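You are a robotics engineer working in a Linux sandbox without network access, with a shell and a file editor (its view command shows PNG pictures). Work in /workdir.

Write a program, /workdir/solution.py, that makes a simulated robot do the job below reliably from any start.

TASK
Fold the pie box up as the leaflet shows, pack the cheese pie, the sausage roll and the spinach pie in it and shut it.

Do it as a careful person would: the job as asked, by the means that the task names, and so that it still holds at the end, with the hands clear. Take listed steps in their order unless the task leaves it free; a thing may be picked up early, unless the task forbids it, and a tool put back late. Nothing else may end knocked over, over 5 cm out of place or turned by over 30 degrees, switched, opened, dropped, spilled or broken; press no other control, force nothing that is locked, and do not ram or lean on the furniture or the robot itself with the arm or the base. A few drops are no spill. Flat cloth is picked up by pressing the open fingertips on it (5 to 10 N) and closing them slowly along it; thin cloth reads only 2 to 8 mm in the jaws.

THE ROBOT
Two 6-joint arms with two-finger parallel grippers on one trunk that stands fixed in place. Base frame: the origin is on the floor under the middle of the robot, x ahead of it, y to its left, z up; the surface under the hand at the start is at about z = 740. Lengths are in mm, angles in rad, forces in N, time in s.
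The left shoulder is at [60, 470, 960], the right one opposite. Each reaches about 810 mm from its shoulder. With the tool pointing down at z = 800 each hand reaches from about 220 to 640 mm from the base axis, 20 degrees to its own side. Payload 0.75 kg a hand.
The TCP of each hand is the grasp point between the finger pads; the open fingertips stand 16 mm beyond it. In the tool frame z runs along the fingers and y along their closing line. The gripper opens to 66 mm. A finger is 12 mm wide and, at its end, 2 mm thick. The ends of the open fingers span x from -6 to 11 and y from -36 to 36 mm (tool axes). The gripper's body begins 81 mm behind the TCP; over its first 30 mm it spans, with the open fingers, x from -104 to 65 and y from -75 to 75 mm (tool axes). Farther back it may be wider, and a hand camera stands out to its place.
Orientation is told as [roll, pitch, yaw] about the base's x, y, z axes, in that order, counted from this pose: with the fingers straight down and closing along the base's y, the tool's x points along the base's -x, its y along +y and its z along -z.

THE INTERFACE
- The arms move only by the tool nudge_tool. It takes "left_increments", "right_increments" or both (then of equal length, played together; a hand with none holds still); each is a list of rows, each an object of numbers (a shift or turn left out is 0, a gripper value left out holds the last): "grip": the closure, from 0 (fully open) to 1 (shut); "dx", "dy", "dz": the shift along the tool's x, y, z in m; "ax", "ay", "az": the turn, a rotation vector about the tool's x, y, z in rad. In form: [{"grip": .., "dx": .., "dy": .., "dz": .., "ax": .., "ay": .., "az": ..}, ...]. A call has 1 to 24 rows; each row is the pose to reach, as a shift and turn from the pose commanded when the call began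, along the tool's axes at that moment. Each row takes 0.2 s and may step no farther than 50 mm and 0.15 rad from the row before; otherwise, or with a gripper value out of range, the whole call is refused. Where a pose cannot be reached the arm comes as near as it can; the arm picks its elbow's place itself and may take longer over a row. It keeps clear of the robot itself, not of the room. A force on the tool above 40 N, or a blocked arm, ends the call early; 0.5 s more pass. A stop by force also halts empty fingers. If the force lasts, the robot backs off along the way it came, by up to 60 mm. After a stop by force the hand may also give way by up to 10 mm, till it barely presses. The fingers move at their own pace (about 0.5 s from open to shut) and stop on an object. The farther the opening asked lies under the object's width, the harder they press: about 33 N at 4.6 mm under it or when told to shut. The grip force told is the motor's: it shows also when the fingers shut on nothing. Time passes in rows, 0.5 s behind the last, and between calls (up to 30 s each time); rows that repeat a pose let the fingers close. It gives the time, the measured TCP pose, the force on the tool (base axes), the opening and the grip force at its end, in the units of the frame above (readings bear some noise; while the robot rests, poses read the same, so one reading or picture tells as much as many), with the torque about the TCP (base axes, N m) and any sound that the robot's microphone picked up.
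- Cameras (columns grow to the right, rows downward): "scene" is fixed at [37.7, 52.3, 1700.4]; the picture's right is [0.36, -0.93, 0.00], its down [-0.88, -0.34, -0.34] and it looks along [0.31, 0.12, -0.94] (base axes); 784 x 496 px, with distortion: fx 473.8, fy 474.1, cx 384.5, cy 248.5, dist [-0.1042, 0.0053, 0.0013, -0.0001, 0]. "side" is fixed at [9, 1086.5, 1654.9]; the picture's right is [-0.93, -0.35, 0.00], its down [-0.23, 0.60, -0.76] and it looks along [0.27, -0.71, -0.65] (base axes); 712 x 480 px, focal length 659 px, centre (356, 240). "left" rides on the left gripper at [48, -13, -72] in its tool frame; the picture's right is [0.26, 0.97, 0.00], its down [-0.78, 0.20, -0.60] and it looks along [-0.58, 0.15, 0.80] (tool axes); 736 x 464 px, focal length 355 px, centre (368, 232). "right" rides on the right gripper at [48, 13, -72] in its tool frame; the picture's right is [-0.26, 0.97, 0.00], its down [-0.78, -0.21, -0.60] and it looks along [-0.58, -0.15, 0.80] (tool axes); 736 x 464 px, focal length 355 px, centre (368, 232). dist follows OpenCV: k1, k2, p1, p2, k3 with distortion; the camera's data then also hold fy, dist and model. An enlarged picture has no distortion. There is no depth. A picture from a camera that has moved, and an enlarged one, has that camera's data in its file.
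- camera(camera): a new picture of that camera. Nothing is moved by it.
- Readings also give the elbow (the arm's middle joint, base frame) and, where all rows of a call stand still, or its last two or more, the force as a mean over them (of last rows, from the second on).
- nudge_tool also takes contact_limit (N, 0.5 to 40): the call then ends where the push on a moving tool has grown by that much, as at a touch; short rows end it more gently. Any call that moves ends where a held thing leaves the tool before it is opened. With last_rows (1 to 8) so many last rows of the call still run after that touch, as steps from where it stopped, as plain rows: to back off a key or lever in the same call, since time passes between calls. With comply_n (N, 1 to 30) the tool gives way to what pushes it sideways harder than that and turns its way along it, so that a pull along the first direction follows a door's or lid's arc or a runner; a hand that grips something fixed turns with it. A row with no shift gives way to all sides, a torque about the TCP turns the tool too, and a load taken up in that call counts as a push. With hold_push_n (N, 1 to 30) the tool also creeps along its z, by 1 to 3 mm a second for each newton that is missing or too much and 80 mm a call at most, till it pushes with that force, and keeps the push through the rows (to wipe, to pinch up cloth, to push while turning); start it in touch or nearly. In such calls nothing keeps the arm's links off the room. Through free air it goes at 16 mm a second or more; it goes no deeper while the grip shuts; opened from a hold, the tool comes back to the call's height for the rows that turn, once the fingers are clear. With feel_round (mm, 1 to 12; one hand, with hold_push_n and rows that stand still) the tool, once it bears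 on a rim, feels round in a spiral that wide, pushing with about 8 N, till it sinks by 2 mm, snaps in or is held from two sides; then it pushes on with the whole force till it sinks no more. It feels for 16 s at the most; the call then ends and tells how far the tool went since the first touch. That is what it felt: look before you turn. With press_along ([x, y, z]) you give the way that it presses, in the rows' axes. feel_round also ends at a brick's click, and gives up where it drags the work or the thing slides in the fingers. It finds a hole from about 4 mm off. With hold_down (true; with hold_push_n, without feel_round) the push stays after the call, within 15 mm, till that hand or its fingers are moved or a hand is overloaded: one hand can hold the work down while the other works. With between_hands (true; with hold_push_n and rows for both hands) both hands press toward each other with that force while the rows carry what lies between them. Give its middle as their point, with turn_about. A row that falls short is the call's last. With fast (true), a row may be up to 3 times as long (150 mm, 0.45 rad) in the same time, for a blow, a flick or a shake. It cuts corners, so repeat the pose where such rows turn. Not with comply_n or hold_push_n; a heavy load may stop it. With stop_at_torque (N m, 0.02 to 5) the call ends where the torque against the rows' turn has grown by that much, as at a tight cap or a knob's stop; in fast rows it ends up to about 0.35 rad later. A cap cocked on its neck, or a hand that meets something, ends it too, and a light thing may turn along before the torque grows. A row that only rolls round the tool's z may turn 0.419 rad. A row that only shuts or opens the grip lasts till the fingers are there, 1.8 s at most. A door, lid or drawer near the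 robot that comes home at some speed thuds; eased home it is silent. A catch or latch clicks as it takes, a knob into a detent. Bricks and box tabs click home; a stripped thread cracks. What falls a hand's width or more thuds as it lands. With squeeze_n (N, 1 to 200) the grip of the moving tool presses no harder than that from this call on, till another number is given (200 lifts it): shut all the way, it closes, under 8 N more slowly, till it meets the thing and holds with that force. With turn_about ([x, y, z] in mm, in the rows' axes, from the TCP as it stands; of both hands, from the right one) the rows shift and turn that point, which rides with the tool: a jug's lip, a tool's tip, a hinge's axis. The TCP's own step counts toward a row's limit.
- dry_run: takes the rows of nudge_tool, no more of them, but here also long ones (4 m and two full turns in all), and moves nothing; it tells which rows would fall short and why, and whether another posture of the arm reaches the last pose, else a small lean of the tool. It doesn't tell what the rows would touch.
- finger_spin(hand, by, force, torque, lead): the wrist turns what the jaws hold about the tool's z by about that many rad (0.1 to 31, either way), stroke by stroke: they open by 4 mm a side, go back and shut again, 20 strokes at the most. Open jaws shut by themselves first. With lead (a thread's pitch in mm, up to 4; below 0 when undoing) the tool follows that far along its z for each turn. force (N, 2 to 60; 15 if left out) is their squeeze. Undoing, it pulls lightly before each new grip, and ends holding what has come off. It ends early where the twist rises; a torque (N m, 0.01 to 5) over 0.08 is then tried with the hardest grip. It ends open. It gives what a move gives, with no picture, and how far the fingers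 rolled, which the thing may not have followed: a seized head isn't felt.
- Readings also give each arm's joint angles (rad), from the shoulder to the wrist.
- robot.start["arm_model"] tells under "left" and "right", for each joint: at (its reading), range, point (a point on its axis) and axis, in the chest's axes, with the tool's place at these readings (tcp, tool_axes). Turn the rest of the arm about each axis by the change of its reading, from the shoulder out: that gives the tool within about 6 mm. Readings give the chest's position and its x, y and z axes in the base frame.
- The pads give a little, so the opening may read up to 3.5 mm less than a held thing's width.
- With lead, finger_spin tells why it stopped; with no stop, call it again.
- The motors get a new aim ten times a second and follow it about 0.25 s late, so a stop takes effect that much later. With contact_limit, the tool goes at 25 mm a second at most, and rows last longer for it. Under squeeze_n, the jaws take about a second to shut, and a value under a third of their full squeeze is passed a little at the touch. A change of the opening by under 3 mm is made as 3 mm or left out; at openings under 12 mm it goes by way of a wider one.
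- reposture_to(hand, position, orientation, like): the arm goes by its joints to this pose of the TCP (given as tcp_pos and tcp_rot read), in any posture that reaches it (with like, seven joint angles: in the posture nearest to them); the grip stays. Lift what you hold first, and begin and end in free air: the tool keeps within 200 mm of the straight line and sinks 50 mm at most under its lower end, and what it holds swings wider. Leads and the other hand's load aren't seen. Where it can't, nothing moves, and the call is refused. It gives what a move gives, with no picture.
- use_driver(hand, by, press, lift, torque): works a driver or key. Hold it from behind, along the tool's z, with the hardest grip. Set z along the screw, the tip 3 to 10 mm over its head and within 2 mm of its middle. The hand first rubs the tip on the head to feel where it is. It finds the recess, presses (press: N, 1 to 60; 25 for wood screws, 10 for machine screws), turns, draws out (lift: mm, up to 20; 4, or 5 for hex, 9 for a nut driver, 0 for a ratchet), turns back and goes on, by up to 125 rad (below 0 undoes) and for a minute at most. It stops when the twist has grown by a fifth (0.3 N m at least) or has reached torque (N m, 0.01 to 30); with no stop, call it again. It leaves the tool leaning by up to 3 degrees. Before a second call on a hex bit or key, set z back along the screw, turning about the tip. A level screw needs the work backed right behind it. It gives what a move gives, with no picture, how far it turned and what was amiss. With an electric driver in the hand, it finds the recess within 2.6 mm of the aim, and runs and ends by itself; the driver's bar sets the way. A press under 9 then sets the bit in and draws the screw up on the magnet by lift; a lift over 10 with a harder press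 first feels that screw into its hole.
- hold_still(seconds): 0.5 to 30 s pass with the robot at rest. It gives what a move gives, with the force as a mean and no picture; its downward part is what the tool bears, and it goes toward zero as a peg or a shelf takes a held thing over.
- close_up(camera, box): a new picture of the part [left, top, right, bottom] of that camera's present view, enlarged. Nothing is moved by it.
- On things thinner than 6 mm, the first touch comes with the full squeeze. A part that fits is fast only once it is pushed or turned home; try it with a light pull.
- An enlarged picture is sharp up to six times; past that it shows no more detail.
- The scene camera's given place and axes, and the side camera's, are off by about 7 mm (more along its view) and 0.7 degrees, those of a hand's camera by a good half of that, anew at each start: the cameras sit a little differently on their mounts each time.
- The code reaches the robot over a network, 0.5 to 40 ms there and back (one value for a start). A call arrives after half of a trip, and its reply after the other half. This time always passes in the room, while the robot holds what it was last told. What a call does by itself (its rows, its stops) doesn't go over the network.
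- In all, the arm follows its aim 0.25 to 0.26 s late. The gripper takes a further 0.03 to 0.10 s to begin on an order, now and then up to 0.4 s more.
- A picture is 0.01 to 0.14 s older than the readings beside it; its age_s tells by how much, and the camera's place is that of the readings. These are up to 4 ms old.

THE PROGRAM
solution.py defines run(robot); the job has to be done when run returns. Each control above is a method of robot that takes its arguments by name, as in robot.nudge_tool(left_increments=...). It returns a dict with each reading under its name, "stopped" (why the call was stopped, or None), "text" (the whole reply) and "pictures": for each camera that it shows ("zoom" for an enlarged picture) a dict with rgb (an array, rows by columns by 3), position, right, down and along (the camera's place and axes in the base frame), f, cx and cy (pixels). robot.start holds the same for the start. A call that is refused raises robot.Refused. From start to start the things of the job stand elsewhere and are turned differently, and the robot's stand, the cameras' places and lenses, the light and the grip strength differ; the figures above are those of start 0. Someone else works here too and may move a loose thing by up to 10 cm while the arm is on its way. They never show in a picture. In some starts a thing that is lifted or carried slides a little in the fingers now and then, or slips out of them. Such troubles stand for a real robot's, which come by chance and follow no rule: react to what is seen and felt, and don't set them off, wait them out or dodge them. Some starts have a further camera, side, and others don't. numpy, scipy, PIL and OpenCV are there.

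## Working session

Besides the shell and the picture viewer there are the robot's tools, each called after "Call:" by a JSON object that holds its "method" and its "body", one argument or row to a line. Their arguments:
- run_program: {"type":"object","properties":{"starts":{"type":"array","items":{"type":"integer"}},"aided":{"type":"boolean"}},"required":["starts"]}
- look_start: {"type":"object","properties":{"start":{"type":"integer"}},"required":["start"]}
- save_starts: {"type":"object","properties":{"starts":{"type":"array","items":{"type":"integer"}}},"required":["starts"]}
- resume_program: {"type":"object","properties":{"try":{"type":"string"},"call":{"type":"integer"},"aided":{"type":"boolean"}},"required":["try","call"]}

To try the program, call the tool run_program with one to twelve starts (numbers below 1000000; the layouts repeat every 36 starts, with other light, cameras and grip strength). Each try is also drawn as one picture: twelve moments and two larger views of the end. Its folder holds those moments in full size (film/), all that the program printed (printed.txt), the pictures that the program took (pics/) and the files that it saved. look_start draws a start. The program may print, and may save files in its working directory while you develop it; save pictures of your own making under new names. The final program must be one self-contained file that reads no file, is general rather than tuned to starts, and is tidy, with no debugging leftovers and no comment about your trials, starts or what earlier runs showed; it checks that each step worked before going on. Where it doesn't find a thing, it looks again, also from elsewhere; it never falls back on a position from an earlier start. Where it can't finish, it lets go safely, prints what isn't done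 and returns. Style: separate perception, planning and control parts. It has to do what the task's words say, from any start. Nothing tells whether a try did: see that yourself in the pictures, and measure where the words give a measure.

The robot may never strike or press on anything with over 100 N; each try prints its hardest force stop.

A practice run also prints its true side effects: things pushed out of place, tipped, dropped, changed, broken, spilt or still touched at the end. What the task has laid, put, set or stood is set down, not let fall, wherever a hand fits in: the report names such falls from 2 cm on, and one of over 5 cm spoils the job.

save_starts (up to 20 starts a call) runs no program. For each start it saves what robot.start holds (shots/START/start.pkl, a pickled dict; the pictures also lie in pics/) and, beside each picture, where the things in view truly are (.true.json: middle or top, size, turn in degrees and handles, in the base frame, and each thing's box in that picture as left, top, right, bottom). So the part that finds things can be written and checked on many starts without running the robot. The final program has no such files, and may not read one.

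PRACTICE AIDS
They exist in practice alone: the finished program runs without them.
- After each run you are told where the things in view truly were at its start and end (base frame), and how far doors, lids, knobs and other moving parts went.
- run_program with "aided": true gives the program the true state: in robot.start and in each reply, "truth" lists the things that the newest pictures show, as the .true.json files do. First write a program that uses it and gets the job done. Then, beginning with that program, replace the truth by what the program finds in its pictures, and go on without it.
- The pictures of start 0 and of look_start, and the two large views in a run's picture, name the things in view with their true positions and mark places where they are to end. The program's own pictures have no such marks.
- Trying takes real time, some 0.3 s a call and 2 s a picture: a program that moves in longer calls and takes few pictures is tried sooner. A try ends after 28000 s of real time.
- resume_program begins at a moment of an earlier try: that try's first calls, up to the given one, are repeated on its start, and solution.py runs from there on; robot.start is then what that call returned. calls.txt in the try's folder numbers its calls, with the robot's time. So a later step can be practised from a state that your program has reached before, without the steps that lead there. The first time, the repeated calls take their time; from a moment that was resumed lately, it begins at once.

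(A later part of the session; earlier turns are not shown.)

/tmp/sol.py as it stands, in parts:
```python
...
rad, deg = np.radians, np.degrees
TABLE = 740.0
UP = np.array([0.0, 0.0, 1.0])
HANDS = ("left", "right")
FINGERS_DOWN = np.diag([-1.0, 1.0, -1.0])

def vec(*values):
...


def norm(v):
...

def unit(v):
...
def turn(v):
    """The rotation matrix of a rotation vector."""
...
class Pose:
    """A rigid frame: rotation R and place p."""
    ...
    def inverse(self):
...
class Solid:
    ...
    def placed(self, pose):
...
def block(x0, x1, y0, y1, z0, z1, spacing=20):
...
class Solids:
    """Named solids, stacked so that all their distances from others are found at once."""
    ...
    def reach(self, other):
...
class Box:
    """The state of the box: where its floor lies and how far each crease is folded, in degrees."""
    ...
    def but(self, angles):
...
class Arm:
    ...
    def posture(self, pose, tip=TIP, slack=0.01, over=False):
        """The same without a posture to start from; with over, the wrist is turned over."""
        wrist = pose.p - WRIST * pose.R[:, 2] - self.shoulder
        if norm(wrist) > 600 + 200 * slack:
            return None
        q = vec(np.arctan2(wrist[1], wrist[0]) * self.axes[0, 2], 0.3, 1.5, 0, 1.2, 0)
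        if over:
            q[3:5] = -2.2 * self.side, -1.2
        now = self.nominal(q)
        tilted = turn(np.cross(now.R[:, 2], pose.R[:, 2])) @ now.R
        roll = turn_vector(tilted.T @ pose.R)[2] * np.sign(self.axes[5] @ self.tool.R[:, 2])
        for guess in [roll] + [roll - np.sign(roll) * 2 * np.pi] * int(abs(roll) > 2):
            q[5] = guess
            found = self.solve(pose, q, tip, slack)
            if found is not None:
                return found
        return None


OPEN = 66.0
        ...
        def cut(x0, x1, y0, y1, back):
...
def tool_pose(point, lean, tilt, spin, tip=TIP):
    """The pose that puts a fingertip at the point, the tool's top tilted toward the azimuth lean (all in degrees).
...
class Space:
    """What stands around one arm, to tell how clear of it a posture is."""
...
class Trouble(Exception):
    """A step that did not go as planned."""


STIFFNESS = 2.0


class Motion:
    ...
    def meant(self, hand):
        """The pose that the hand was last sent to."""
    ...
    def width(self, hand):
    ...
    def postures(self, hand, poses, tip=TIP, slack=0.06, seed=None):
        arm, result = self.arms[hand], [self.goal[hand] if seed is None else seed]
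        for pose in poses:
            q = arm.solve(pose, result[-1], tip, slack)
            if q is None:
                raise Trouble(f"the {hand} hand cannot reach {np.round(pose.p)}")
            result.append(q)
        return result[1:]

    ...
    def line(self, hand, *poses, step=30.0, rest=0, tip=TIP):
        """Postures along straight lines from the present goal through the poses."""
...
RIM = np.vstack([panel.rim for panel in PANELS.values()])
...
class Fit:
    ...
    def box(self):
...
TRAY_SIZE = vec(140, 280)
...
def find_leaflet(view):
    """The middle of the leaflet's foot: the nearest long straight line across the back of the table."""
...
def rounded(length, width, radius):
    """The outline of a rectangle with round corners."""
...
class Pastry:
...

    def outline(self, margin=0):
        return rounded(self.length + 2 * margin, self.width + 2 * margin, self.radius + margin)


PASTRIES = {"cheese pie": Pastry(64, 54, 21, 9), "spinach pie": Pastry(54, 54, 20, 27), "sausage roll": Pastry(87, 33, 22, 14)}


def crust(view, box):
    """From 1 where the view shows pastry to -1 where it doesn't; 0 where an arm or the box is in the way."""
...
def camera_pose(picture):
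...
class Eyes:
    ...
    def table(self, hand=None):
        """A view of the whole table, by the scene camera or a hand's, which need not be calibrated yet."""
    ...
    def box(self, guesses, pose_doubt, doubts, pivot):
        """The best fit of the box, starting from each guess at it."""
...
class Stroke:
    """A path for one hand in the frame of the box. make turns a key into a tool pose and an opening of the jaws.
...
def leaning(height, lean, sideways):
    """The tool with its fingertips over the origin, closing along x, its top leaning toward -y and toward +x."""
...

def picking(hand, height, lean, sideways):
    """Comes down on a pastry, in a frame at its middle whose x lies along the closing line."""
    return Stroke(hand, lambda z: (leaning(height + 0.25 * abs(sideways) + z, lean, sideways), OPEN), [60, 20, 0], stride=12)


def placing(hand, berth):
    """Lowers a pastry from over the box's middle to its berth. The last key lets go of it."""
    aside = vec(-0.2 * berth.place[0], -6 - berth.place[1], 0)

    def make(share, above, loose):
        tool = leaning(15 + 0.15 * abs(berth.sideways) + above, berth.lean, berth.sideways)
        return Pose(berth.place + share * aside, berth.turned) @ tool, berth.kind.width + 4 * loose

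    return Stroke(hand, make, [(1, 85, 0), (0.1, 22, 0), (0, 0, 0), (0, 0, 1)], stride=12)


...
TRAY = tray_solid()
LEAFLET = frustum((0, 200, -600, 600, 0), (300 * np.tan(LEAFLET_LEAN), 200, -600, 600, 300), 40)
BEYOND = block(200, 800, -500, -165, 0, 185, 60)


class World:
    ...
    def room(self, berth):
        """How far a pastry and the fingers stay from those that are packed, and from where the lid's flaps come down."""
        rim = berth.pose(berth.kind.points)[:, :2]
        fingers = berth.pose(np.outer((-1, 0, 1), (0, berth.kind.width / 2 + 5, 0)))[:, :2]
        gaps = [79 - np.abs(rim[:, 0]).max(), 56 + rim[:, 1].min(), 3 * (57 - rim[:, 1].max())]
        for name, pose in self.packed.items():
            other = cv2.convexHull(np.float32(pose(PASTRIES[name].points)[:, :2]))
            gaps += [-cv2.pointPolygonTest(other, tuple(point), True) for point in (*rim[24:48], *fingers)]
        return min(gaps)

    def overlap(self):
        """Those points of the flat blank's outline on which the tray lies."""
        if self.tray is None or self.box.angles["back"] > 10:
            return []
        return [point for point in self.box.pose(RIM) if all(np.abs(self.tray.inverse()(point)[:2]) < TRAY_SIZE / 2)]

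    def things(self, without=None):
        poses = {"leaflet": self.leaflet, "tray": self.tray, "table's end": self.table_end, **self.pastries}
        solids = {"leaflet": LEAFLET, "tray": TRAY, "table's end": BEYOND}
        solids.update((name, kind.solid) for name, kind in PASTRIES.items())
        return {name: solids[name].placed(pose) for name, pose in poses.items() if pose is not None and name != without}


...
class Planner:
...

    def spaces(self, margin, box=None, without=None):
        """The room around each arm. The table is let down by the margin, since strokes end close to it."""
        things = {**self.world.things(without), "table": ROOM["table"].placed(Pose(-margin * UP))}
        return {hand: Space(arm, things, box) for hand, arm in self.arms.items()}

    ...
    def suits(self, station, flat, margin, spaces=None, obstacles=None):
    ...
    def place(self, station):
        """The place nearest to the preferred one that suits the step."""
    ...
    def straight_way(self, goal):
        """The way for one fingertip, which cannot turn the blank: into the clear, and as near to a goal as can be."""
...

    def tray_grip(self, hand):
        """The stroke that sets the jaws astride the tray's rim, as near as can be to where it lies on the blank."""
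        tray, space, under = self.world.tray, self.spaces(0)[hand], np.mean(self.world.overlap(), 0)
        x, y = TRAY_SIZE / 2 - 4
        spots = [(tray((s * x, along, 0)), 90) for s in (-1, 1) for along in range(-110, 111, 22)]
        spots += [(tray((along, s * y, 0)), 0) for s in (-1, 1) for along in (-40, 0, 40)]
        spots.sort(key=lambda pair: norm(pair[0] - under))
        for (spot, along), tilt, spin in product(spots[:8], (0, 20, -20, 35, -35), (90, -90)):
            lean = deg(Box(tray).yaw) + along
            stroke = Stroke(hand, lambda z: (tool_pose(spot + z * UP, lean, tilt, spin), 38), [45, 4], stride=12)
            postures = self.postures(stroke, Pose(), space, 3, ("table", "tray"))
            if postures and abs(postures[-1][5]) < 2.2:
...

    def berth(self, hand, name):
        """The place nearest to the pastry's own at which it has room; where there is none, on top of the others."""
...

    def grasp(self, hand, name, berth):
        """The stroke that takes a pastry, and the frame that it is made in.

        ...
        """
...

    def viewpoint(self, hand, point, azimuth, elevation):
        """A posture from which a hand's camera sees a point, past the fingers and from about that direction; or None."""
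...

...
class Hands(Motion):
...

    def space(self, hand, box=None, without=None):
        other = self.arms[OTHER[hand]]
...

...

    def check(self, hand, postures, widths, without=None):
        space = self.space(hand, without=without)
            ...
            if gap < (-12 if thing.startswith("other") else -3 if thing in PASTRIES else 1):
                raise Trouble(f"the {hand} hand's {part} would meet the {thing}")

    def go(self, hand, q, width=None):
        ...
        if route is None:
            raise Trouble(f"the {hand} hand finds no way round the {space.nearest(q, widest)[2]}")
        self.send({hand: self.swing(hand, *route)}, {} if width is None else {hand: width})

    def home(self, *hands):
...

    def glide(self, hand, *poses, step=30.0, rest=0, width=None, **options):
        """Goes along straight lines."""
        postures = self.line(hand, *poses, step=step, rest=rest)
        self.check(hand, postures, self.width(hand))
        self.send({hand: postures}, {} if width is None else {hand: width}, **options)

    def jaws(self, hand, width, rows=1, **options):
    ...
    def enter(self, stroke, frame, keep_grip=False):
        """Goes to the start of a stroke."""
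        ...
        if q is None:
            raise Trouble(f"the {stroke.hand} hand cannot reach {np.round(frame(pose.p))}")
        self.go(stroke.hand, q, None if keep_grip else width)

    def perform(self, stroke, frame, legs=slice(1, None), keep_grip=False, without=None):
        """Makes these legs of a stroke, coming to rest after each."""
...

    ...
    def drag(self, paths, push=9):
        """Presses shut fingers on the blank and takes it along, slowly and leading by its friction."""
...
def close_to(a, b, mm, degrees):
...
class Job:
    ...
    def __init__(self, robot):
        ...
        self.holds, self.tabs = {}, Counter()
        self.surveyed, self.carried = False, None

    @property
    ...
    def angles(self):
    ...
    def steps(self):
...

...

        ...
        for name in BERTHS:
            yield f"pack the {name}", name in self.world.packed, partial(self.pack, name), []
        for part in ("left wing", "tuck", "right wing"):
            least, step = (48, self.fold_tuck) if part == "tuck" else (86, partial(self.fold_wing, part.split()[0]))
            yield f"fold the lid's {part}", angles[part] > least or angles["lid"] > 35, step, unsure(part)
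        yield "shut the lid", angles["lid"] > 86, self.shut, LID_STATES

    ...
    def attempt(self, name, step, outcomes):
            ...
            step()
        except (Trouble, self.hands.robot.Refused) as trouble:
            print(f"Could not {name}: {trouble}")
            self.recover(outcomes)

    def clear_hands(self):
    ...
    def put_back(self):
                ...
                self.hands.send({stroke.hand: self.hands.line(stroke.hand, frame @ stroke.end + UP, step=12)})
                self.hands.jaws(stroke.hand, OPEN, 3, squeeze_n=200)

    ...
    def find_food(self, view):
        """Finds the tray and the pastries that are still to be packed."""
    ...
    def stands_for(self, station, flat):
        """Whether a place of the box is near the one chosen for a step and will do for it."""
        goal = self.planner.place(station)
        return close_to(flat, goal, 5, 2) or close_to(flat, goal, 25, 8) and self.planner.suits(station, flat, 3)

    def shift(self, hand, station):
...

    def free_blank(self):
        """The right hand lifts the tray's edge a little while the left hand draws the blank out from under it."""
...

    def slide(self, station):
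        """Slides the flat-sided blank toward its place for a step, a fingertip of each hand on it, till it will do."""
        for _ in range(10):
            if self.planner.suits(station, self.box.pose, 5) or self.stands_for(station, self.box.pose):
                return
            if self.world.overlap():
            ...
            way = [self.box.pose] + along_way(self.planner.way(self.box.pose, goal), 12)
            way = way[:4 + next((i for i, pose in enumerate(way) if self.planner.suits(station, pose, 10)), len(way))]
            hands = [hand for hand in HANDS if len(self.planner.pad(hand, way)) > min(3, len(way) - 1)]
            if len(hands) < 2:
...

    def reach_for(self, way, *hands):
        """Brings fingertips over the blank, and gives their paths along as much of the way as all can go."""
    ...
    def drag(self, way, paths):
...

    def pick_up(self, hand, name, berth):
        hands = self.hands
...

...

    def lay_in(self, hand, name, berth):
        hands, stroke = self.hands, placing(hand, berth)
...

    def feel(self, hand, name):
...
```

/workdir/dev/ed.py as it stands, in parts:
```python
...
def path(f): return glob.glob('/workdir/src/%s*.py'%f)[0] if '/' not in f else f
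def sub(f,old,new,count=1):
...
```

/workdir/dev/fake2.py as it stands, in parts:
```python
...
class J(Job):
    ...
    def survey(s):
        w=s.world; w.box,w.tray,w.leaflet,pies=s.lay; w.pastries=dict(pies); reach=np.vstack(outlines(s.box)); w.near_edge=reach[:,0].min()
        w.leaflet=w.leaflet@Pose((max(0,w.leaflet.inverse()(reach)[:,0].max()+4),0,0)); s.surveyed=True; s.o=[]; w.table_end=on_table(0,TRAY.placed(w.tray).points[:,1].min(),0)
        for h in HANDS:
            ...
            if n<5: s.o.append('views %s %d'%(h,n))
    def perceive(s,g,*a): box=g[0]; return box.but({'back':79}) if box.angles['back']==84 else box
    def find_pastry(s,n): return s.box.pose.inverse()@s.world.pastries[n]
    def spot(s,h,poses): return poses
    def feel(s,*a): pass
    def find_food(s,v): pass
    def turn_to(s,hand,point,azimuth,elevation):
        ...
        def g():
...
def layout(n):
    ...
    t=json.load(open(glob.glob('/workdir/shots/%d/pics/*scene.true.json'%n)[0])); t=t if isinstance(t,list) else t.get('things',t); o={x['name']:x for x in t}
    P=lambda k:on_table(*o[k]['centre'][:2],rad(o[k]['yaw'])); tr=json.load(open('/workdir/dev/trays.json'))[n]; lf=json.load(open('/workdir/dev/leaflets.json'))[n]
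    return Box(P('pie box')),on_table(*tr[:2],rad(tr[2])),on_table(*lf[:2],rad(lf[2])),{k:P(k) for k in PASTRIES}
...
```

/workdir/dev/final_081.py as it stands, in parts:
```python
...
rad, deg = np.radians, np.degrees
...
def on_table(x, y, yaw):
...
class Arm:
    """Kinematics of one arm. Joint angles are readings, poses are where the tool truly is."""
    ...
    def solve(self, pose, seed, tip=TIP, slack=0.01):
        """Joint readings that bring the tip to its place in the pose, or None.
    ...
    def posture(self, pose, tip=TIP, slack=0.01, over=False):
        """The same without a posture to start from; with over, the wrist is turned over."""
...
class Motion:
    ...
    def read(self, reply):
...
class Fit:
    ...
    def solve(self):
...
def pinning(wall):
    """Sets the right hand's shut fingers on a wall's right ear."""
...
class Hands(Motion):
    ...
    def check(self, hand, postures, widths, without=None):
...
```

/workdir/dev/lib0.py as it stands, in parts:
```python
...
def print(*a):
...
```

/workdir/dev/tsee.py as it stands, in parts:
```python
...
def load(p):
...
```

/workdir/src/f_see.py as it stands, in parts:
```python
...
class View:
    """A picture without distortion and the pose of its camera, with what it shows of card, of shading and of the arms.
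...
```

```bash
cd /workdir
cat > /tmp/a.py <<'E'
exec(open('/workdir/dev/fake2.py').read().split("if __name__")[0])
st=pickle.load(open('/workdir/shots/5/start.pkl','rb')); A=Arm('right',st)
print(A.limits)
for yaw in (-101,-99,-97,-95,-93):
    B=on_table(303,21,rad(yaw)); s=pinning('back')
    for sl in (0.02,0.06,0.15):
        q=A.posture(B@s.start,slack=sl); print(yaw,sl,None if q is None else (np.round(q,2).tolist(),A.solve(B@s.end,q,slack=0.06) is not None))
E
python3 /tmp/a.py; cat runs/081_start25/calls.txt | sed -n 40,60p | cut -c1-200
```

```text
[[-3.1  3.1]
 [-1.8  1.2]
 [ 0.   3.1]
 [-3.1  3.1]
 [-1.8  2.2]
 [-3.1  3.1]]
-101 0.02 ([0.71, 0.5, 2.02, 1.15, 0.37, 2.99], True)
-101 0.06 ([0.73, 0.5, 1.98, 0.89, 0.38, -2.99], False)
-101 0.15 ([0.73, 0.5, 1.98, 0.89, 0.38, -2.99], False)
-99 0.02 ([0.7, 0.51, 1.99, 1.12, 0.4, 2.99], True)
-99 0.06 ([0.7, 0.51, 1.99, 1.12, 0.4, 2.99], True)
-99 0.15 ([0.72, 0.51, 1.95, 0.85, 0.41, -2.99], False)
-97 0.02 ([0.69, 0.53, 1.96, 1.08, 0.44, 2.99], True)
-97 0.06 ([0.69, 0.53, 1.96, 1.08, 0.44, 2.99], True)
-97 0.15 ([0.71, 0.53, 1.91, 0.82, 0.45, -2.99], False)
-95 0.02 ([0.68, 0.54, 1.93, 1.04, 0.47, 2.99], True)
-95 0.06 ([0.68, 0.54, 1.93, 1.04, 0.47, 2.99], True)
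-95 0.15 ([0.7, 0.54, 1.88, 0.79, 0.48, -2.99], False)
-93 0.02 ([0.67, 0.56, 1.89, 1.01, 0.5, 2.99], True)
-93 0.06 ([0.67, 0.56, 1.89, 1.01, 0.5, 2.99], True)
-93 0.15 ([0.7, 0.56, 1.84, 0.76, 0.52, -2.99], False)
40 92.0 s nudge_tool
41 92.8 s nudge_tool
42 92.8 s close_up
43 92.9 s close_up
44 94.5 s nudge_tool
45 95.6 s nudge_tool
46 98.4 s nudge_tool
47 99.5 s nudge_tool
48 100.7 s nudge_tool
49 106.1 s nudge_tool
50 106.1 s close_up
51 109.7 s nudge_tool
52 115.2 s nudge_tool
53 115.9 s nudge_tool
54 115.9 s close_up
55 116.0 s close_up
56 117.6 s nudge_tool
57 118.8 s nudge_tool
58 121.5 s nudge_tool
59 122.7 s nudge_tool
60 123.8 s nudge_tool
```

```bash
cd /workdir && cat > /tmp/e.py <<'E'
import sys; sys.path.insert(0,'/workdir/dev')
from ed import *
# wrist roll: the more exact of the two solutions
sub('c_','''        for guess in [roll] + [roll - np.sign(roll) * 2 * np.pi] * int(abs(roll) > 2):
            q[5] = guess
            found = self.solve(pose, q, tip, slack)
            if found is not None:
                return found
        return None
''','''        rolls = [roll] + [roll - np.sign(roll) * 2 * np.pi] * int(abs(roll) > 2)
        found = [self.solve(pose, np.r_[q[:5], guess], tip, slack) for guess in rolls]
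        return min((q for q in found if q is not None), key=lambda q: self.pose(q).gap(pose)[1], default=None)
''')
# cramped
sub('e_','''    """A step that did not go as planned."""
''','''    """A step that did not go as planned."""


class Cramped(Trouble):
    """A move for which a hand lacks the reach or the room."""
''')
sub('e_','raise Trouble(f"the {hand} hand cannot reach','raise Cramped(f"the {hand} hand cannot reach')
sub('j_','raise Trouble(f"the {hand} hand\'s {part} would','raise Cramped(f"the {hand} hand\'s {part} would')
sub('j_','raise Trouble(f"the {hand} hand finds no way','raise Cramped(f"the {hand} hand finds no way')
sub('j_','raise Trouble(f"the {stroke.hand} hand cannot reach','raise Cramped(f"the {stroke.hand} hand cannot reach')
sub('j_','def space(self, hand, box=None, without=None):','def space(self, hand, box=None, without=()):')
sub('j_','def check(self, hand, postures, widths, without=None):','def check(self, hand, postures, widths, without=()):')
sub('j_','keep_grip=False, without=None):','keep_grip=False, without=()):')
sub('i_','def things(self, without=None):','def things(self, without=()):')
sub('i_','if pose is not None and name != without}','if pose is not None and name not in without}')
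sub('i_','def spaces(self, margin, box=None, without=None):','def spaces(self, margin, box=None, without=()):')
sub('k_','''        self.surveyed, self.carried = False, None
''','''        self.surveyed, self.cramped = False, False
        self.carried = self.tray_home = None
''')
sub('k_','''            step()
        except (Trouble, self.hands.robot.Refused) as trouble:
            print(f"Could not {name}: {trouble}")
''','''            step()
            self.cramped = False
        except (Trouble, self.hands.robot.Refused) as trouble:
            print(f"Could not {name}: {trouble}")
            self.cramped = isinstance(trouble, Cramped)
''')
sub('k_','''        """Whether a place of the box is near the one chosen for a step and will do for it."""
        goal = self.planner.place(station)
        return close_to(flat, goal, 5, 2) or close_to(flat, goal, 25, 8) and self.planner.suits(station, flat, 3)
''','''        """Whether a place of the box is near the one chosen for a step and will do; more is asked if a hand was cramped."""
        goal, margin = self.planner.place(station), 10 if self.cramped else 3
        return close_to(flat, goal, 5, 2) or close_to(flat, goal, 25, 8) and self.planner.suits(station, flat, margin)
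''')
sub('k_','''            if self.planner.suits(station, self.box.pose, 5) or self.stands_for(station, self.box.pose):
''','''            if not self.cramped and self.planner.suits(station, self.box.pose, 5) or self.stands_for(station, self.box.pose):
''')
sub('k_','''            way = way[:4 + next((i for i, pose in enumerate(way) if self.planner.suits(station, pose, 10)), len(way))]
''','''            if not self.cramped:
                way = way[:4 + next((i for i, pose in enumerate(way) if self.planner.suits(station, pose, 10)), len(way))]
''')
# narrower jaws next to a neighbour
sub('g_','''    def outline(self, margin=0):
        return rounded(self.length + 2 * margin, self.width + 2 * margin, self.radius + margin)
''','''    def outline(self, margin=0):
        return rounded(self.length + 2 * margin, self.width + 2 * margin, self.radius + margin)

    def distance(self, pose, points):
        """How far the nearest of some points is from a pastry at that pose, seen from above."""
        hull = cv2.convexHull(np.float32(pose(self.points)[:, :2]))
        return -max(cv2.pointPolygonTest(hull, tuple(point[:2]), True) for point in points)
''')
cut('i_','''        rim = berth.pose(berth.kind.points)[:, :2]''','''    def overlap(self):''','''        rim = berth.pose(berth.kind.points)
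        fingers = berth.pose(np.outer((-1, 0, 1), (0, berth.kind.width / 2 + 5, 0)))
        gaps = [79 - np.abs(rim[:, 0]).max(), 56 + rim[:, 1].min(), 3 * (57 - rim[:, 1].max())]
        return min(gaps + [PASTRIES[name].distance(pose, [*rim[24:48], *fingers]) for name, pose in self.packed.items()])

    def gaps(self, name, frame):
        """How wide the gap to the next pastry is on either side of this one, along the frame's x."""
        sides = [frame([(s * PASTRIES[name].width / 2, y, 0) for y in (-7, 0, 7)]) for s in (-1, 1)]
        return np.array([min([50] + [PASTRIES[other].distance(pose, side) for other, pose in self.pastries.items()
                                     if other != name]) for side in sides])

    def on_tray(self, point):
        return self.tray is not None and all(np.abs(self.tray.inverse()(point)[:2]) < TRAY_SIZE / 2)

''')
sub('i_','''        if self.tray is None or self.box.angles["back"] > 10:
            return []
        return [point for point in self.box.pose(RIM) if all(np.abs(self.tray.inverse()(point)[:2]) < TRAY_SIZE / 2)]
''','''        return [] if self.box.angles["back"] > 10 else list(filter(self.on_tray, self.box.pose(RIM)))
''')
cut('h_','def picking(','def placing(','''def picking(hand, width, gaps, height, lean, sideways):
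    """Comes down on a pastry, in a frame at its middle whose x lies along the closing line.

    Where the gap to the next pastry is narrow, the fingertip goes down its middle.
    """
    off = np.clip(gaps / 2 - 1, 2, (OPEN - width) / 2)
    aside = vec(off[1] - off[0], 0, 0) / 2

    def make(z):
        return leaning(height + 0.25 * abs(sideways) + z, lean, sideways) + aside, width + off.sum()

    return Stroke(hand, make, [60, 20, 0], stride=12)


''')
cut('i_','''        """The stroke that takes a pastry, and the frame that it is made in.''','''    def viewpoint(self''','''        """The stroke that takes a pastry and the frame that it is made in, or None if it is out of reach.

        The tool leans as it will at the berth, so that the pastry comes down level, or more where it has to reach far.
        """
        pose, options = self.world.pastries[name], []
        space, height = self.spaces(10, self.world.box, PASTRIES)[hand], 11 if self.world.on_tray(pose.p) else 8
        for more, sideways in sorted(product(range(0, 29, 7), (0, -12, 12)), key=lambda pair: pair[0] + 2 * abs(pair[1])):
            awkward = 0.15 * (more + 2 * abs(sideways))
            if options and min(option[0] for option in options) < awkward - 4:
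                break
            for yaw in rad(range(0, 360, 15) if berth.kind.round else (90, 270)):
                frame = pose @ Pose(R=turn((0, 0, yaw)))
                gaps = self.world.gaps(name, frame)
                stroke = picking(hand, berth.kind.width, gaps, height, berth.lean - 3 + more, sideways)
                postures = self.postures(stroke, frame, space, -3, ("table", "tray"))
                if postures:
                    ease = min(min(space.arm.ease(q) for q in postures), 30)
                    gap = min(space.gap(postures[-1], OPEN, ("table", "tray")), gaps.min() - 14, 12)
                    options.append((abs(postures[-1][5]) + awkward - 0.1 * ease - 0.3 * gap, stroke, frame))
        return min(options, key=lambda option: option[0])[1:] if options else None

    def tray_shift(self, hand, name):
        """A shift of the tray that brings a pastry on it within easy reach and meets nothing."""
        world, inward = self.world, (self.arms[hand].shoulder - self.world.pastries[name].p) * (1, 1, 0)
        if world.on_tray(world.pastries[name].p):
            around = Space(self.arms[hand], world.things(("tray", *PASTRIES)), world.box).solids
            for angle in rad((0, 20, -20, 40, -40)):
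                shift = turn((0, 0, angle)) @ unit(inward) * max(norm(inward) - EASY_REACH, 25) / np.cos(angle)
                gaps = Solids({"tray": TRAY.placed(world.tray + shift + 20 * UP)}).gaps(around)
                if gaps.min() > 8 and (world.tray + shift).p[0] > world.near_edge + 90:
                    return shift
        raise Trouble(f"the {name} is out of reach")

''')
sub('i_','''BEYOND = block(200, 800, -500, -165, 0, 185, 60)
''','''BEYOND = block(200, 800, -500, -165, 0, 185, 60)
EASY_REACH = 625
''')
cut('i_','''    def tray_grip(self, hand):''','''    def berth(self''','''    def tray_grip(self, hand, near, shift=0):
        """The stroke that sets the jaws astride the tray's rim, as near as can be to a point.

        It can be made just as well once the tray has been moved by the shift.
        """
        tray, box, (x, y) = self.world.tray, self.world.box, TRAY_SIZE / 2 - 4
        ends = [(Pose(), self.spaces(0, box)[hand]), (Pose(shift * np.ones(3)), self.spaces(0, box, PASTRIES)[hand])]
        spots = [(tray((s * x, along, 0)), 90) for s in (-1, 1) for along in range(-110, 111, 22)]
        spots += [(tray((along, s * y, 0)), 0) for s in (-1, 1) for along in (-48, 0, 48)]
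        spots.sort(key=lambda pair: norm(pair[0] - near))
        for (spot, along), tilt, spin in product(spots[:12], (0, 20, -20, 35, -35), (90, -90)):
            lean = deg(Box(tray).yaw) + along
            stroke = Stroke(hand, lambda z: (tool_pose(spot + z * UP, lean, tilt, spin), 38), [45, 4], stride=12)
            postures = (self.postures(stroke, frame, space, 3, ("table", "tray")) for frame, space in ends)
            if all(some and abs(some[-1][5]) < 2.2 for some in postures):
                return stroke
        raise Trouble("there is no hold on the tray")

''')
cut('k_','''    def free_blank(self):''','''    def slide(self''','''    def take_tray(self, stroke):
        self.hands.enter(stroke, Pose())
        self.hands.perform(stroke, Pose())
        self.hands.jaws("right", 0, 3)

    def leave_tray(self, stroke, shift=0):
        """Sets the tray down, that far from where it was taken, and sees where it and the pastries are."""
        hands, world = self.hands, self.world
        world.pastries = {name: pose for name, pose in world.pastries.items() if not world.on_tray(pose.p)}
        hands.glide("right", stroke.end + shift, step=5, rest=2)
        world.tray += shift
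        hands.jaws("right", stroke.keys[0][1], 3)
        hands.glide("right", stroke.start + shift)
        hands.home("right")
        self.find_food(self.eyes.table())

    def move_tray(self, shift):
        """Slides the tray by its near end."""
        stroke = self.planner.tray_grip("right", self.hands.arms["right"].shoulder, shift)
        self.take_tray(stroke)
        self.leave_tray(stroke, shift)

    def return_tray(self):
        self.hands.home(*HANDS)
        self.find_food(self.eyes.table())
        self.move_tray(self.tray_home.p - self.world.tray.p)

    def free_blank(self):
        """The right hand lifts the tray's edge a little while the left hand draws the blank out from under it."""
        stroke = self.planner.tray_grip("right", np.mean(self.world.overlap(), 0))
        way = self.planner.straight_way(self.box.pose)
        paths = self.reach_for(way, "left")
        self.take_tray(stroke)
        self.hands.glide("right", stroke.end + 14 * UP, step=5)
        self.drag(way, paths)
        self.leave_tray(stroke)

''')
sub('k_','''partial(self.pack, name), []
''','''partial(self.pack, name), []
        if self.tray_home is not None:
            yield "put the tray back", norm(self.tray_home.p - self.world.tray.p) < 25, self.return_tray, []
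''')
cut('k_','''    def pick_up(self''','''    def lay_in(self''','''    def get_at(self, hand, name, berth):
        """Plans how a pastry is taken, first drawing the tray nearer if need be."""
        for _ in range(3):
            if name not in self.world.pastries:
                raise Trouble("it is not to be seen")
            grasp = self.planner.grasp(hand, name, berth)
            if grasp:
                return grasp
            shift = self.planner.tray_shift(hand, name)
            self.tray_home = self.tray_home or self.world.tray
            self.move_tray(shift)
        raise Trouble("it stays out of reach")

    def pick_up(self, hand, name, berth):
        hands, (stroke, frame) = self.hands, self.get_at(hand, name, berth)
        hands.enter(stroke, frame)
        for leg in (1, 2):
            frame = self.aim_anew(hand, name) @ frame
            hands.glide(hand, frame @ stroke.keys[leg - 1][0])
            hands.perform(stroke, frame, slice(leg, leg + 1), without=PASTRIES)
        del self.world.pastries[name]
        hands.jaws(hand, stroke.keys[0][1])
        self.carried = stroke, frame
        hands.jaws(hand, 0, 8, squeeze_n=4)
        hands.glide(hand, hands.meant(hand) + 90 * UP, step=20, without=PASTRIES)
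        self.feel(hand, name)

    def aim_anew(self, hand, name):
        """Looks at the pastry under the hand, and gives the small move that takes it to where it is seen."""
        before = self.world.pastries[name]
        rim = before(PASTRIES[name].points)
        close = {other: pose for other, pose in self.world.pastries.items() if PASTRIES[other].distance(pose, rim) < 25}
        now = self.spot(hand, close).get(name)
        if now is not None and PASTRIES[name].round:
            now = Pose(now.p, before.R)
        if now is None or not close_to(now, before, 12, 15):
            raise Trouble("it has been moved")
        self.world.pastries[name] = now
        return now @ before.inverse()

''')
sub('j_','''step=30.0, rest=0, width=None, **options):
        """Goes along straight lines."""
        postures = self.line(hand, *poses, step=step, rest=rest)
        self.check(hand, postures, self.width(hand))''','''step=30.0, rest=0, width=None, without=(), **options):
        """Goes along straight lines."""
        postures = self.line(hand, *poses, step=step, rest=rest)
        self.check(hand, postures, self.width(hand), without)''')
sub('k_','self.hands.jaws(stroke.hand, OPEN, 3, squeeze_n=200)','self.hands.jaws(stroke.hand, stroke.keys[0][1], 3, squeeze_n=200)')
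E
cp -r src /tmp/src_081 && python3 /tmp/e.py && ./mk final out=/tmp/sol.py && grep -n "without" src/*.py | cut -c1-170; python3 - <<'E'
import json,glob
for n in (24,25):
    t=json.load(open('/workdir/shots/%d/pics/000_scene.true.json'%n)); t=t if isinstance(t,list) else t.get('things',t)
    print([x['name'] for x in t])
E
```

```text
src/c_arm.py:116:        """The same without a posture to start from; with over, the wrist is turned over."""
src/f_see.py:7:    """A picture without distortion and the pose of its camera, with what it shows of card, of shading and of the arms.
src/f_see.py:254:    def refine(self, reaches, without=()):
src/f_see.py:256:        skipped = [number for name in without for number in hanging_on(name)]
src/f_see.py:290:            self.refine((5, 3), without=small)
src/i_plan.py:41:    def things(self, without=()):
src/i_plan.py:45:        return {name: solids[name].placed(pose) for name, pose in poses.items() if pose is not None and name not in without}
src/i_plan.py:81:    def spaces(self, margin, box=None, without=()):
src/i_plan.py:83:        things = {**self.world.things(without), "table": ROOM["table"].placed(Pose(-margin * UP))}
src/i_plan.py:138:        """Poses by which the box can slide from start to goal without meeting anything."""
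src/j_hands.py:10:    def space(self, hand, box=None, without=()):
src/j_hands.py:13:        return Space(self.arms[hand], {**self.world.things(without), **parts}, box)
src/j_hands.py:21:    def check(self, hand, postures, widths, without=()):
src/j_hands.py:22:        space = self.space(hand, without=without)
src/j_hands.py:47:    def glide(self, hand, *poses, step=30.0, rest=0, width=None, without=(), **options):
src/j_hands.py:50:        self.check(hand, postures, self.width(hand), without)
src/j_hands.py:67:    def perform(self, stroke, frame, legs=slice(1, None), keep_grip=False, without=()):
src/j_hands.py:72:            self.check(hand, postures, widths, without)
src/k_job.py:580:            hands.perform(stroke, frame, slice(leg, leg + 1), without=PASTRIES)
src/k_job.py:585:        hands.glide(hand, hands.meant(hand) + 90 * UP, step=20, without=PASTRIES)
['pie box', 'cheese pie', 'pie box inside', 'sausage roll', 'spinach pie', 'dehumidifier fan', 'pie box front wall', 'pie box left outer wall', 'pie box left front ear', 'pie box back wall', 'pie box left wall top', 'pie box right front ear', 'pie box left back ear', 'pie box right outer wall', 'pie box left inner wall', 'pie box right wall top']
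['pie box', 'cheese pie', 'pie box inside', 'sausage roll', 'spinach pie', 'pastry tray', 'pie box front wall', 'pie box left outer wall', 'pie box back wall', 'pie box left front ear', 'pie box left wall top', 'pie box left back ear', 'pie box right outer wall', 'pie box right front ear', 'pie box left inner wall', 'pie box right back ear']
```

```bash
cd /workdir && cat > /tmp/e.py <<'E'
import sys; sys.path.insert(0,'/workdir/dev')
from ed import *
sub('k_','''        world.pastries = {name: pose for name, pose in world.pastries.items() if not world.on_tray(pose.p)}
        hands.glide("right", stroke.end + shift, step=5, rest=2)
        world.tray += shift
''','''        hands.glide("right", stroke.end + shift, step=5, rest=2, without=PASTRIES)
        world.pastries = {name: pose + shift * world.on_tray(pose.p) for name, pose in world.pastries.items()}
        world.tray += shift
''')
sub('k_','def leave_tray(self, stroke, shift=0):','def leave_tray(self, stroke, shift=NO_SHIFT):')
sub('i_','def tray_grip(self, hand, near, shift=0):','def tray_grip(self, hand, near, shift=NO_SHIFT):')
sub('i_','(Pose(shift * np.ones(3)), self','(Pose(shift), self')
sub('a_','''UP = np.array([0.0, 0.0, 1.0])
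''','''UP = np.array([0.0, 0.0, 1.0])
NO_SHIFT = np.zeros(3)
''')
f='/workdir/dev/fake2.py'
sub(f,'''tr=json.load(open('/workdir/dev/trays.json'))[n]; lf=json.load(open('/workdir/dev/leaflets.json'))[n]''',
'''tr=json.load(open('/workdir/dev/trays.json'))[n] if n<20 else [*o['sausage roll']['centre'][:2],o['sausage roll']['yaw']]; lf=json.load(open('/workdir/dev/leaflets.json'))[n] if n<20 else [o['pie box']['centre'][0]+290,o['pie box']['centre'][1],0]''')
sub(f,'''    def perceive(s,g,*a): box=g[0]; return box.but({'back':79}) if box.angles['back']==84 else box''',
'''    def perceive(s,g,pd,*a):
        box=g[0]; k=float(os.environ.get('N',0))*(0.25 if pd[0]<10 else 1); d=s.rng.normal(0,1,3)*k; ch={n:a+s.rng.normal(0,k*1.5) for n,a in box.angles.items() if 10<a and a!=90 and a!=84 and n!='lid' and 'wing' not in n}
        box=Box(Pose(box.pose.p+(3*d[0],3*d[1],0),turn((0,0,rad(1.5*d[2])))@box.pose.R),{**box.angles,**ch})
        return box.but({'back':79}) if box.angles['back']==84 else box''')
sub(f,'''s.surveyed=True; s.o=[];''','''s.surveyed=True; s.o=[]; s.rng=np.random.default_rng(1);''')
sub(f,'''    def feel(s,*a): pass''','''    def feel(s,*a): pass
    def move_tray(s,shift): s.o.append('[tray %s]'%shift[:2]); super().move_tray(shift)''')
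sub('/workdir/dev/state.py',"j.o=[]","j.o=[]; j.rng=np.random.default_rng(1)")
E
python3 /tmp/e.py && time ./fk 24 25 27 101 3 21
```

```text
24 y330 ty117 views right 4 [6s] [tray [-30.1 -69.6]] [8s] [tray [30.1 69.6]] [7s] t770 cpu37
27 y163 ty-57 views right 4 t739 cpu24
3 y175 ty-5 views right 4 t754 cpu28
25 y21 ty-182 t714 cpu22
101 y307 ty127 views right 4 [17s] [23s] [8s] [15s] [tray [  0.5 -50.8]] [17s] [tray [-0.5 50.8]] [8s] t758 cpu106
21 y272 ty40 [18s] 
   !! pack the cheese pie: there is no room for the box place<stands_for<set_at<pack
   [9s] 
   !! pack the cheese pie: there is no room for the box place<stands_for<set_at<pack
   [13s] t506 cpu53
real	3m4.563s
user	3m47.980s
sys	0m0.411s
```

```bash
cd /workdir && ls runs/081_start21/pics | head -30; cat runs/081_start21/pics/$(ls runs/081_start21/pics | grep json | sed -n 6p); echo; python3 -c "
import json; print(json.load(open('dev/leaflets.json'))[:4]); print(json.load(open('dev/trays.json'))[:4])"; sed -n 1,45p src/f_see.py
```

```text
000_left.json
000_left.png
000_right.json
000_right.png
000_scene.json
000_scene.png
000_side.json
000_side.png
002_zoom.json
002_zoom.png
003_zoom.json
003_zoom.png
004_zoom.json
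004_zoom.png
008_zoom.json
008_zoom.png
012_zoom.json
012_zoom.png
018_zoom.json
018_zoom.png
022_zoom.json
022_zoom.png
024_zoom.json
024_zoom.png
029_zoom.json
029_zoom.png
033_zoom.json
033_zoom.png
039_zoom.json
039_zoom.png
{"position": [318.8, -81.2, 1701.8], "right": [0.9253, -0.3791, 0.0], "down": [-0.36, -0.8786, -0.3137], "along": [0.1189, 0.2903, -0.9495], "f": 439.0, "cx": 382.6, "cy": 252.5, "age_s": 0.036}
[[616.0, 244.0, 0.0], [665.125994627475, 168.0, -1.5000000000000002], [622.0610880745353, 118.0, 0.5], [668.6642923561907, 214.0, -3.0000000000000004]]
[[388.0, -57.0, -78.0], [455.0, -255.0, 54.0], [382.0, -193.0, -175.0], [381.0, -159.0, -163.0]]


CARD_WARMTH = 0.35


class View:
    """A picture without distortion and the pose of its camera, with what it shows of card, of shading and of the arms.

    Card is told from the grey table and the black arms by its warm colour. The colour cast and the brightness are
    taken from the part of the picture around the focus points. Beyond the bare table, which ends at x = far, other
    things may have that colour too.
    """

    def __init__(self, picture, pose, focus, slack, far):
        self.pose, self.slack, self.f = pose, slack, picture["f"]
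        self.centre = vec(picture["cx"], picture["cy"]) - 0.5
        rgb = cv2.GaussianBlur(picture["rgb"].astype(np.float32), (0, 0), 0.8) + 6
        self.size = np.array(rgb.shape[1::-1])
        self.light = np.log(rgb.mean(2))
        self.scale = norm(np.mean(focus, 0) - pose.p) / self.f
        warmth = np.log(rgb[..., 0] / rgb[..., 2])
        pixels = self.project(focus)
        x0, y0 = np.clip(pixels.min(0) - 25, 0, self.size - 120).astype(int)
        x1, y1 = np.clip(pixels.max(0) + 25, (x0 + 120, y0 + 120), self.size).astype(int)
        near, light = warmth[y0:y1:3, x0:x1:3], self.light[y0:y1:3, x0:x1:3]
        grey = near < np.percentile(near, 10) + 0.14
        self.card = (warmth - np.median(near[grey])) / CARD_WARMTH
        gold = 2 * np.log(rgb[..., 1] / rgb[..., 2])
        self.baked = (gold - np.median(gold[y0:y1:3, x0:x1:3][grey])) / CARD_WARMTH
        dark = (self.light < np.percentile(light, 80) - 0.8) & (self.card < 0.55)
        hidden = cv2.morphologyEx(dark.astype(np.uint8), cv2.MORPH_OPEN, self.disc(3))
        self.hidden = cv2.dilate(cv2.morphologyEx(hidden, cv2.MORPH_CLOSE, self.disc(8)), self.disc(3))
        self.shrink = max(1, round(1.6 / self.scale))
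        columns, rows = np.meshgrid(*map(np.arange, self.size))
        rays = np.dstack([columns - self.centre[0], rows - self.centre[1], np.full(rows.shape, self.f)]) @ pose.R.T
        self.cluttered = np.uint8(rays @ (pose.p[2] - TABLE, 0, far - pose.p[0]) > 0)
        self.vote = np.clip((self.card - 0.5) / 0.3, -1, 1 - 0.8 * self.cluttered) * (1 - self.hidden) * (self.card < 1.7)
        self.coarse_vote = self.shrunk(self.vote)

    def shrunk(self, layer):
        columns, rows = self.size // self.shrink
        part = layer[:rows * self.shrink, :columns * self.shrink].astype(np.float32)
        return cv2.resize(part, (columns, rows), interpolation=cv2.INTER_AREA)

    def disc(self, mm):
```

View /workdir/runs/081_start21/film.png

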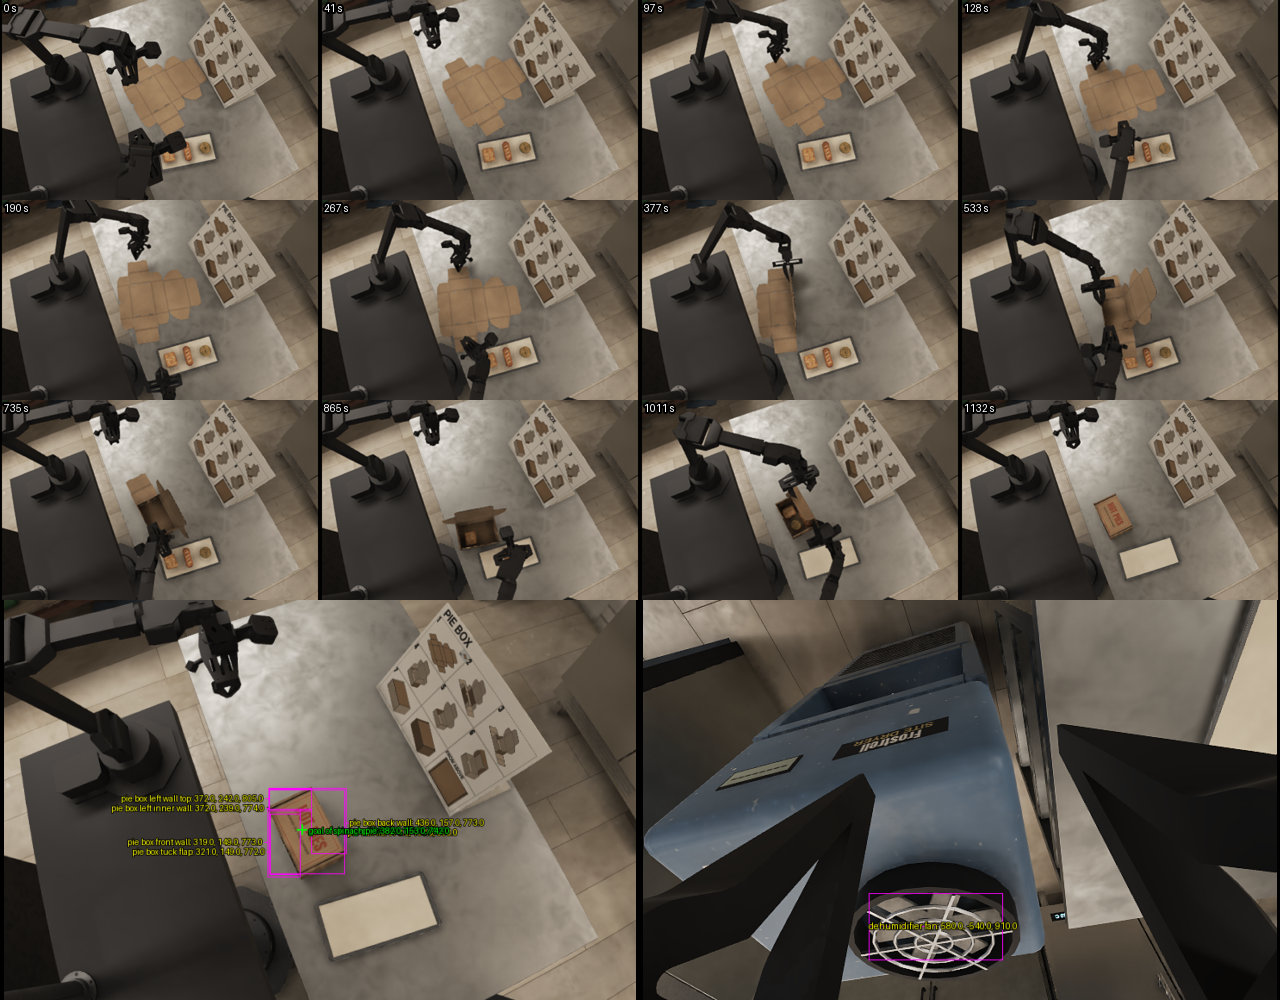

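```bash
cd /workdir && cat > /tmp/a.py <<'E'
exec(open('/workdir/dev/fake2.py').read().split("if __name__")[0])
import itertools
# real leaflets/trays for 20..31 from the first table picture of run 081
L=json.load(open('/workdir/dev/leaflets.json'))[:20]; TR=json.load(open('/workdir/dev/trays.json'))[:20]
for n in range(20,32):
    d='/workdir/runs/081_start%d/pics/002_zoom'%n; p=json.load(open(d+'.json')); p['rgb']=cv2.imread(d+'.png')[...,::-1]
    v=View(p,camera_pose(p),np.array([(x,y,TABLE) for x in (200,720) for y in (-450,550)]),12,2000)
    lf=find_leaflet(v); b,t,l,pies=layout(n)
    L.append([*lf.p[:2],deg(Box(lf).yaw)] if lf else [*l.p[:2],0]); TR.append([*t.p[:2],deg(Box(t).yaw)])
json.dump(L,open('/workdir/dev/leaflets.json','w')); json.dump(TR,open('/workdir/dev/trays.json','w'))
for n in range(32):
    b,t,l,pies=layout(n); print(n,'box',b.pose.p[:2],'%.0f'%deg(b.yaw),'tray',t.p[:2],'%.0f'%deg(Box(t).yaw),'ymax %.0f'%TRAY.placed(t).points[:,1].max(),'leaf %.0f'%L[n][0],[int(norm(p.p[:2]-(60,-470))) for p in pies.values()])
E
python3 /tmp/a.py; sed -i 's/\[n\] if n<20 else \[\*o\[.sausage roll.\]\[.centre.\]\[:2\],o\[.sausage roll.\]\[.yaw.\]\]/[n]/; s/\[n\] if n<20 else \[o\[.pie box.\].*,0\]/[n]/' dev/fake2.py; grep -n "trays.json" dev/fake2.py | cut -c1-300
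```

```text
0 box [322. 276.] -76 tray [388. -57.] -78 ymax 41 leaf 616 [462, 597, 527]
1 box [371. 172.] -96 tray [ 455. -255.] 54 ymax -116 leaf 665 [494, 419, 449]
2 box [310. 160.] -111 tray [ 382. -193.] -175 ymax -47 leaf 622 [481, 380, 424]
3 box [343. 175.] -70 tray [ 381. -159.] -163 ymax -5 leaf 669 [493, 413, 446]
4 box [361. 217.] -76 tray [ 408. -161.] -85 ymax -79 leaf 652 [398, 538, 465]
5 box [319. 163.] -57 tray [ 363. -197.] -124 ymax -61 leaf 618 [395, 437, 407]
6 box [361. 111.] -65 tray [ 455. -234.] 106 ymax -128 leaf 655 [545, 374, 460]
7 box [301. 275.] -129 tray [ 408. -107.] 88 ymax -32 leaf 609 [565, 448, 502]
8 box [362.  20.] -126 tray [ 514. -311.] 78 ymax -213 leaf 652 [558, 408, 481]
9 box [384. 315.] -69 tray [452. -59.] -29 ymax 97 leaf 675 [483, 653, 567]
10 box [351.  91.] -82 tray [ 388. -267.] -109 ymax -155 leaf 649 [337, 446, 385]
11 box [345. 310.] -81 tray [ 450. -110.] -70 ymax 4 leaf 664 [449, 613, 530]
12 box [372.  92.] -66 tray [ 422. -263.] -169 ymax -112 leaf 658 [453, 397, 417]
13 box [361. 277.] -72 tray [ 354. -155.] 161 ymax 0 leaf 662 [513, 352, 430]
14 box [307. 180.] -98 tray [ 459. -136.] -114 ymax -15 leaf 606 [487, 564, 520]
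15 box [361. 146.] -85 tray [ 409. -246.] 73 ymax -138 leaf 664 [476, 362, 414]
16 box [308. 130.] -88 tray [ 363. -268.] -101 ymax -173 leaf 607 [308, 431, 364]
17 box [318.  54.] -116 tray [ 355. -257.] -105 ymax -153 leaf 619 [315, 424, 363]
18 box [402. 286.] -104 tray [447. -64.] -70 ymax 50 leaf 712 [482, 640, 560]
19 box [295. 202.] -95 tray [443. -72.] -75 ymax 32 leaf 618 [479, 629, 552]
20 box [380. 226.] -64 tray [ 332. -213.] -21 ymax -57 leaf 649 [297, 455, 374]
21 box [425. 272.] -82 tray [463. -58.] -102 ymax 40 leaf 730 [534, 627, 576]
22 box [352. 182.] -101 tray [ 452. -215.] -174 ymax -68 leaf 658 [514, 435, 467]
23 box [407. 276.] -76 tray [ 489. -164.] 5 ymax -18 leaf 552 [487, 577, 526]
24 box [361. 330.] -67 tray [492. -39.] 149 ymax 117 leaf 670 [696, 525, 610]
25 box [303.  21.] -97 tray [ 407. -290.] 107 ymax -182 leaf 596 [477, 305, 390]
26 box [338. 122.] -57 tray [ 390. -277.] -101 ymax -182 leaf 607 [321, 453, 382]
27 box [320. 163.] -88 tray [ 405. -146.] 82 ymax -57 leaf 605 [532, 423, 473]
28 box [362. 155.] -93 tray [ 426. -127.] -104 ymax -25 leaf 682 [459, 554, 501]
29 box [355. 281.] -93 tray [ 461. -153.] -178 ymax -11 leaf 651 [567, 463, 511]
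30 box [332. 174.] -122 tray [ 376. -249.] -74 ymax -143 leaf 579 [303, 469, 385]
31 box [329. 141.] -98 tray [ 381. -234.] -95 ymax -152 leaf 647 [337, 468, 398]
80:    P=lambda k:on_table(*o[k]['centre'][:2],rad(o[k]['yaw'])); tr=json.load(open('/workdir/dev/trays.json'))[n]; lf=json.load(open('/workdir/dev/leaflets.json'))[n]
```

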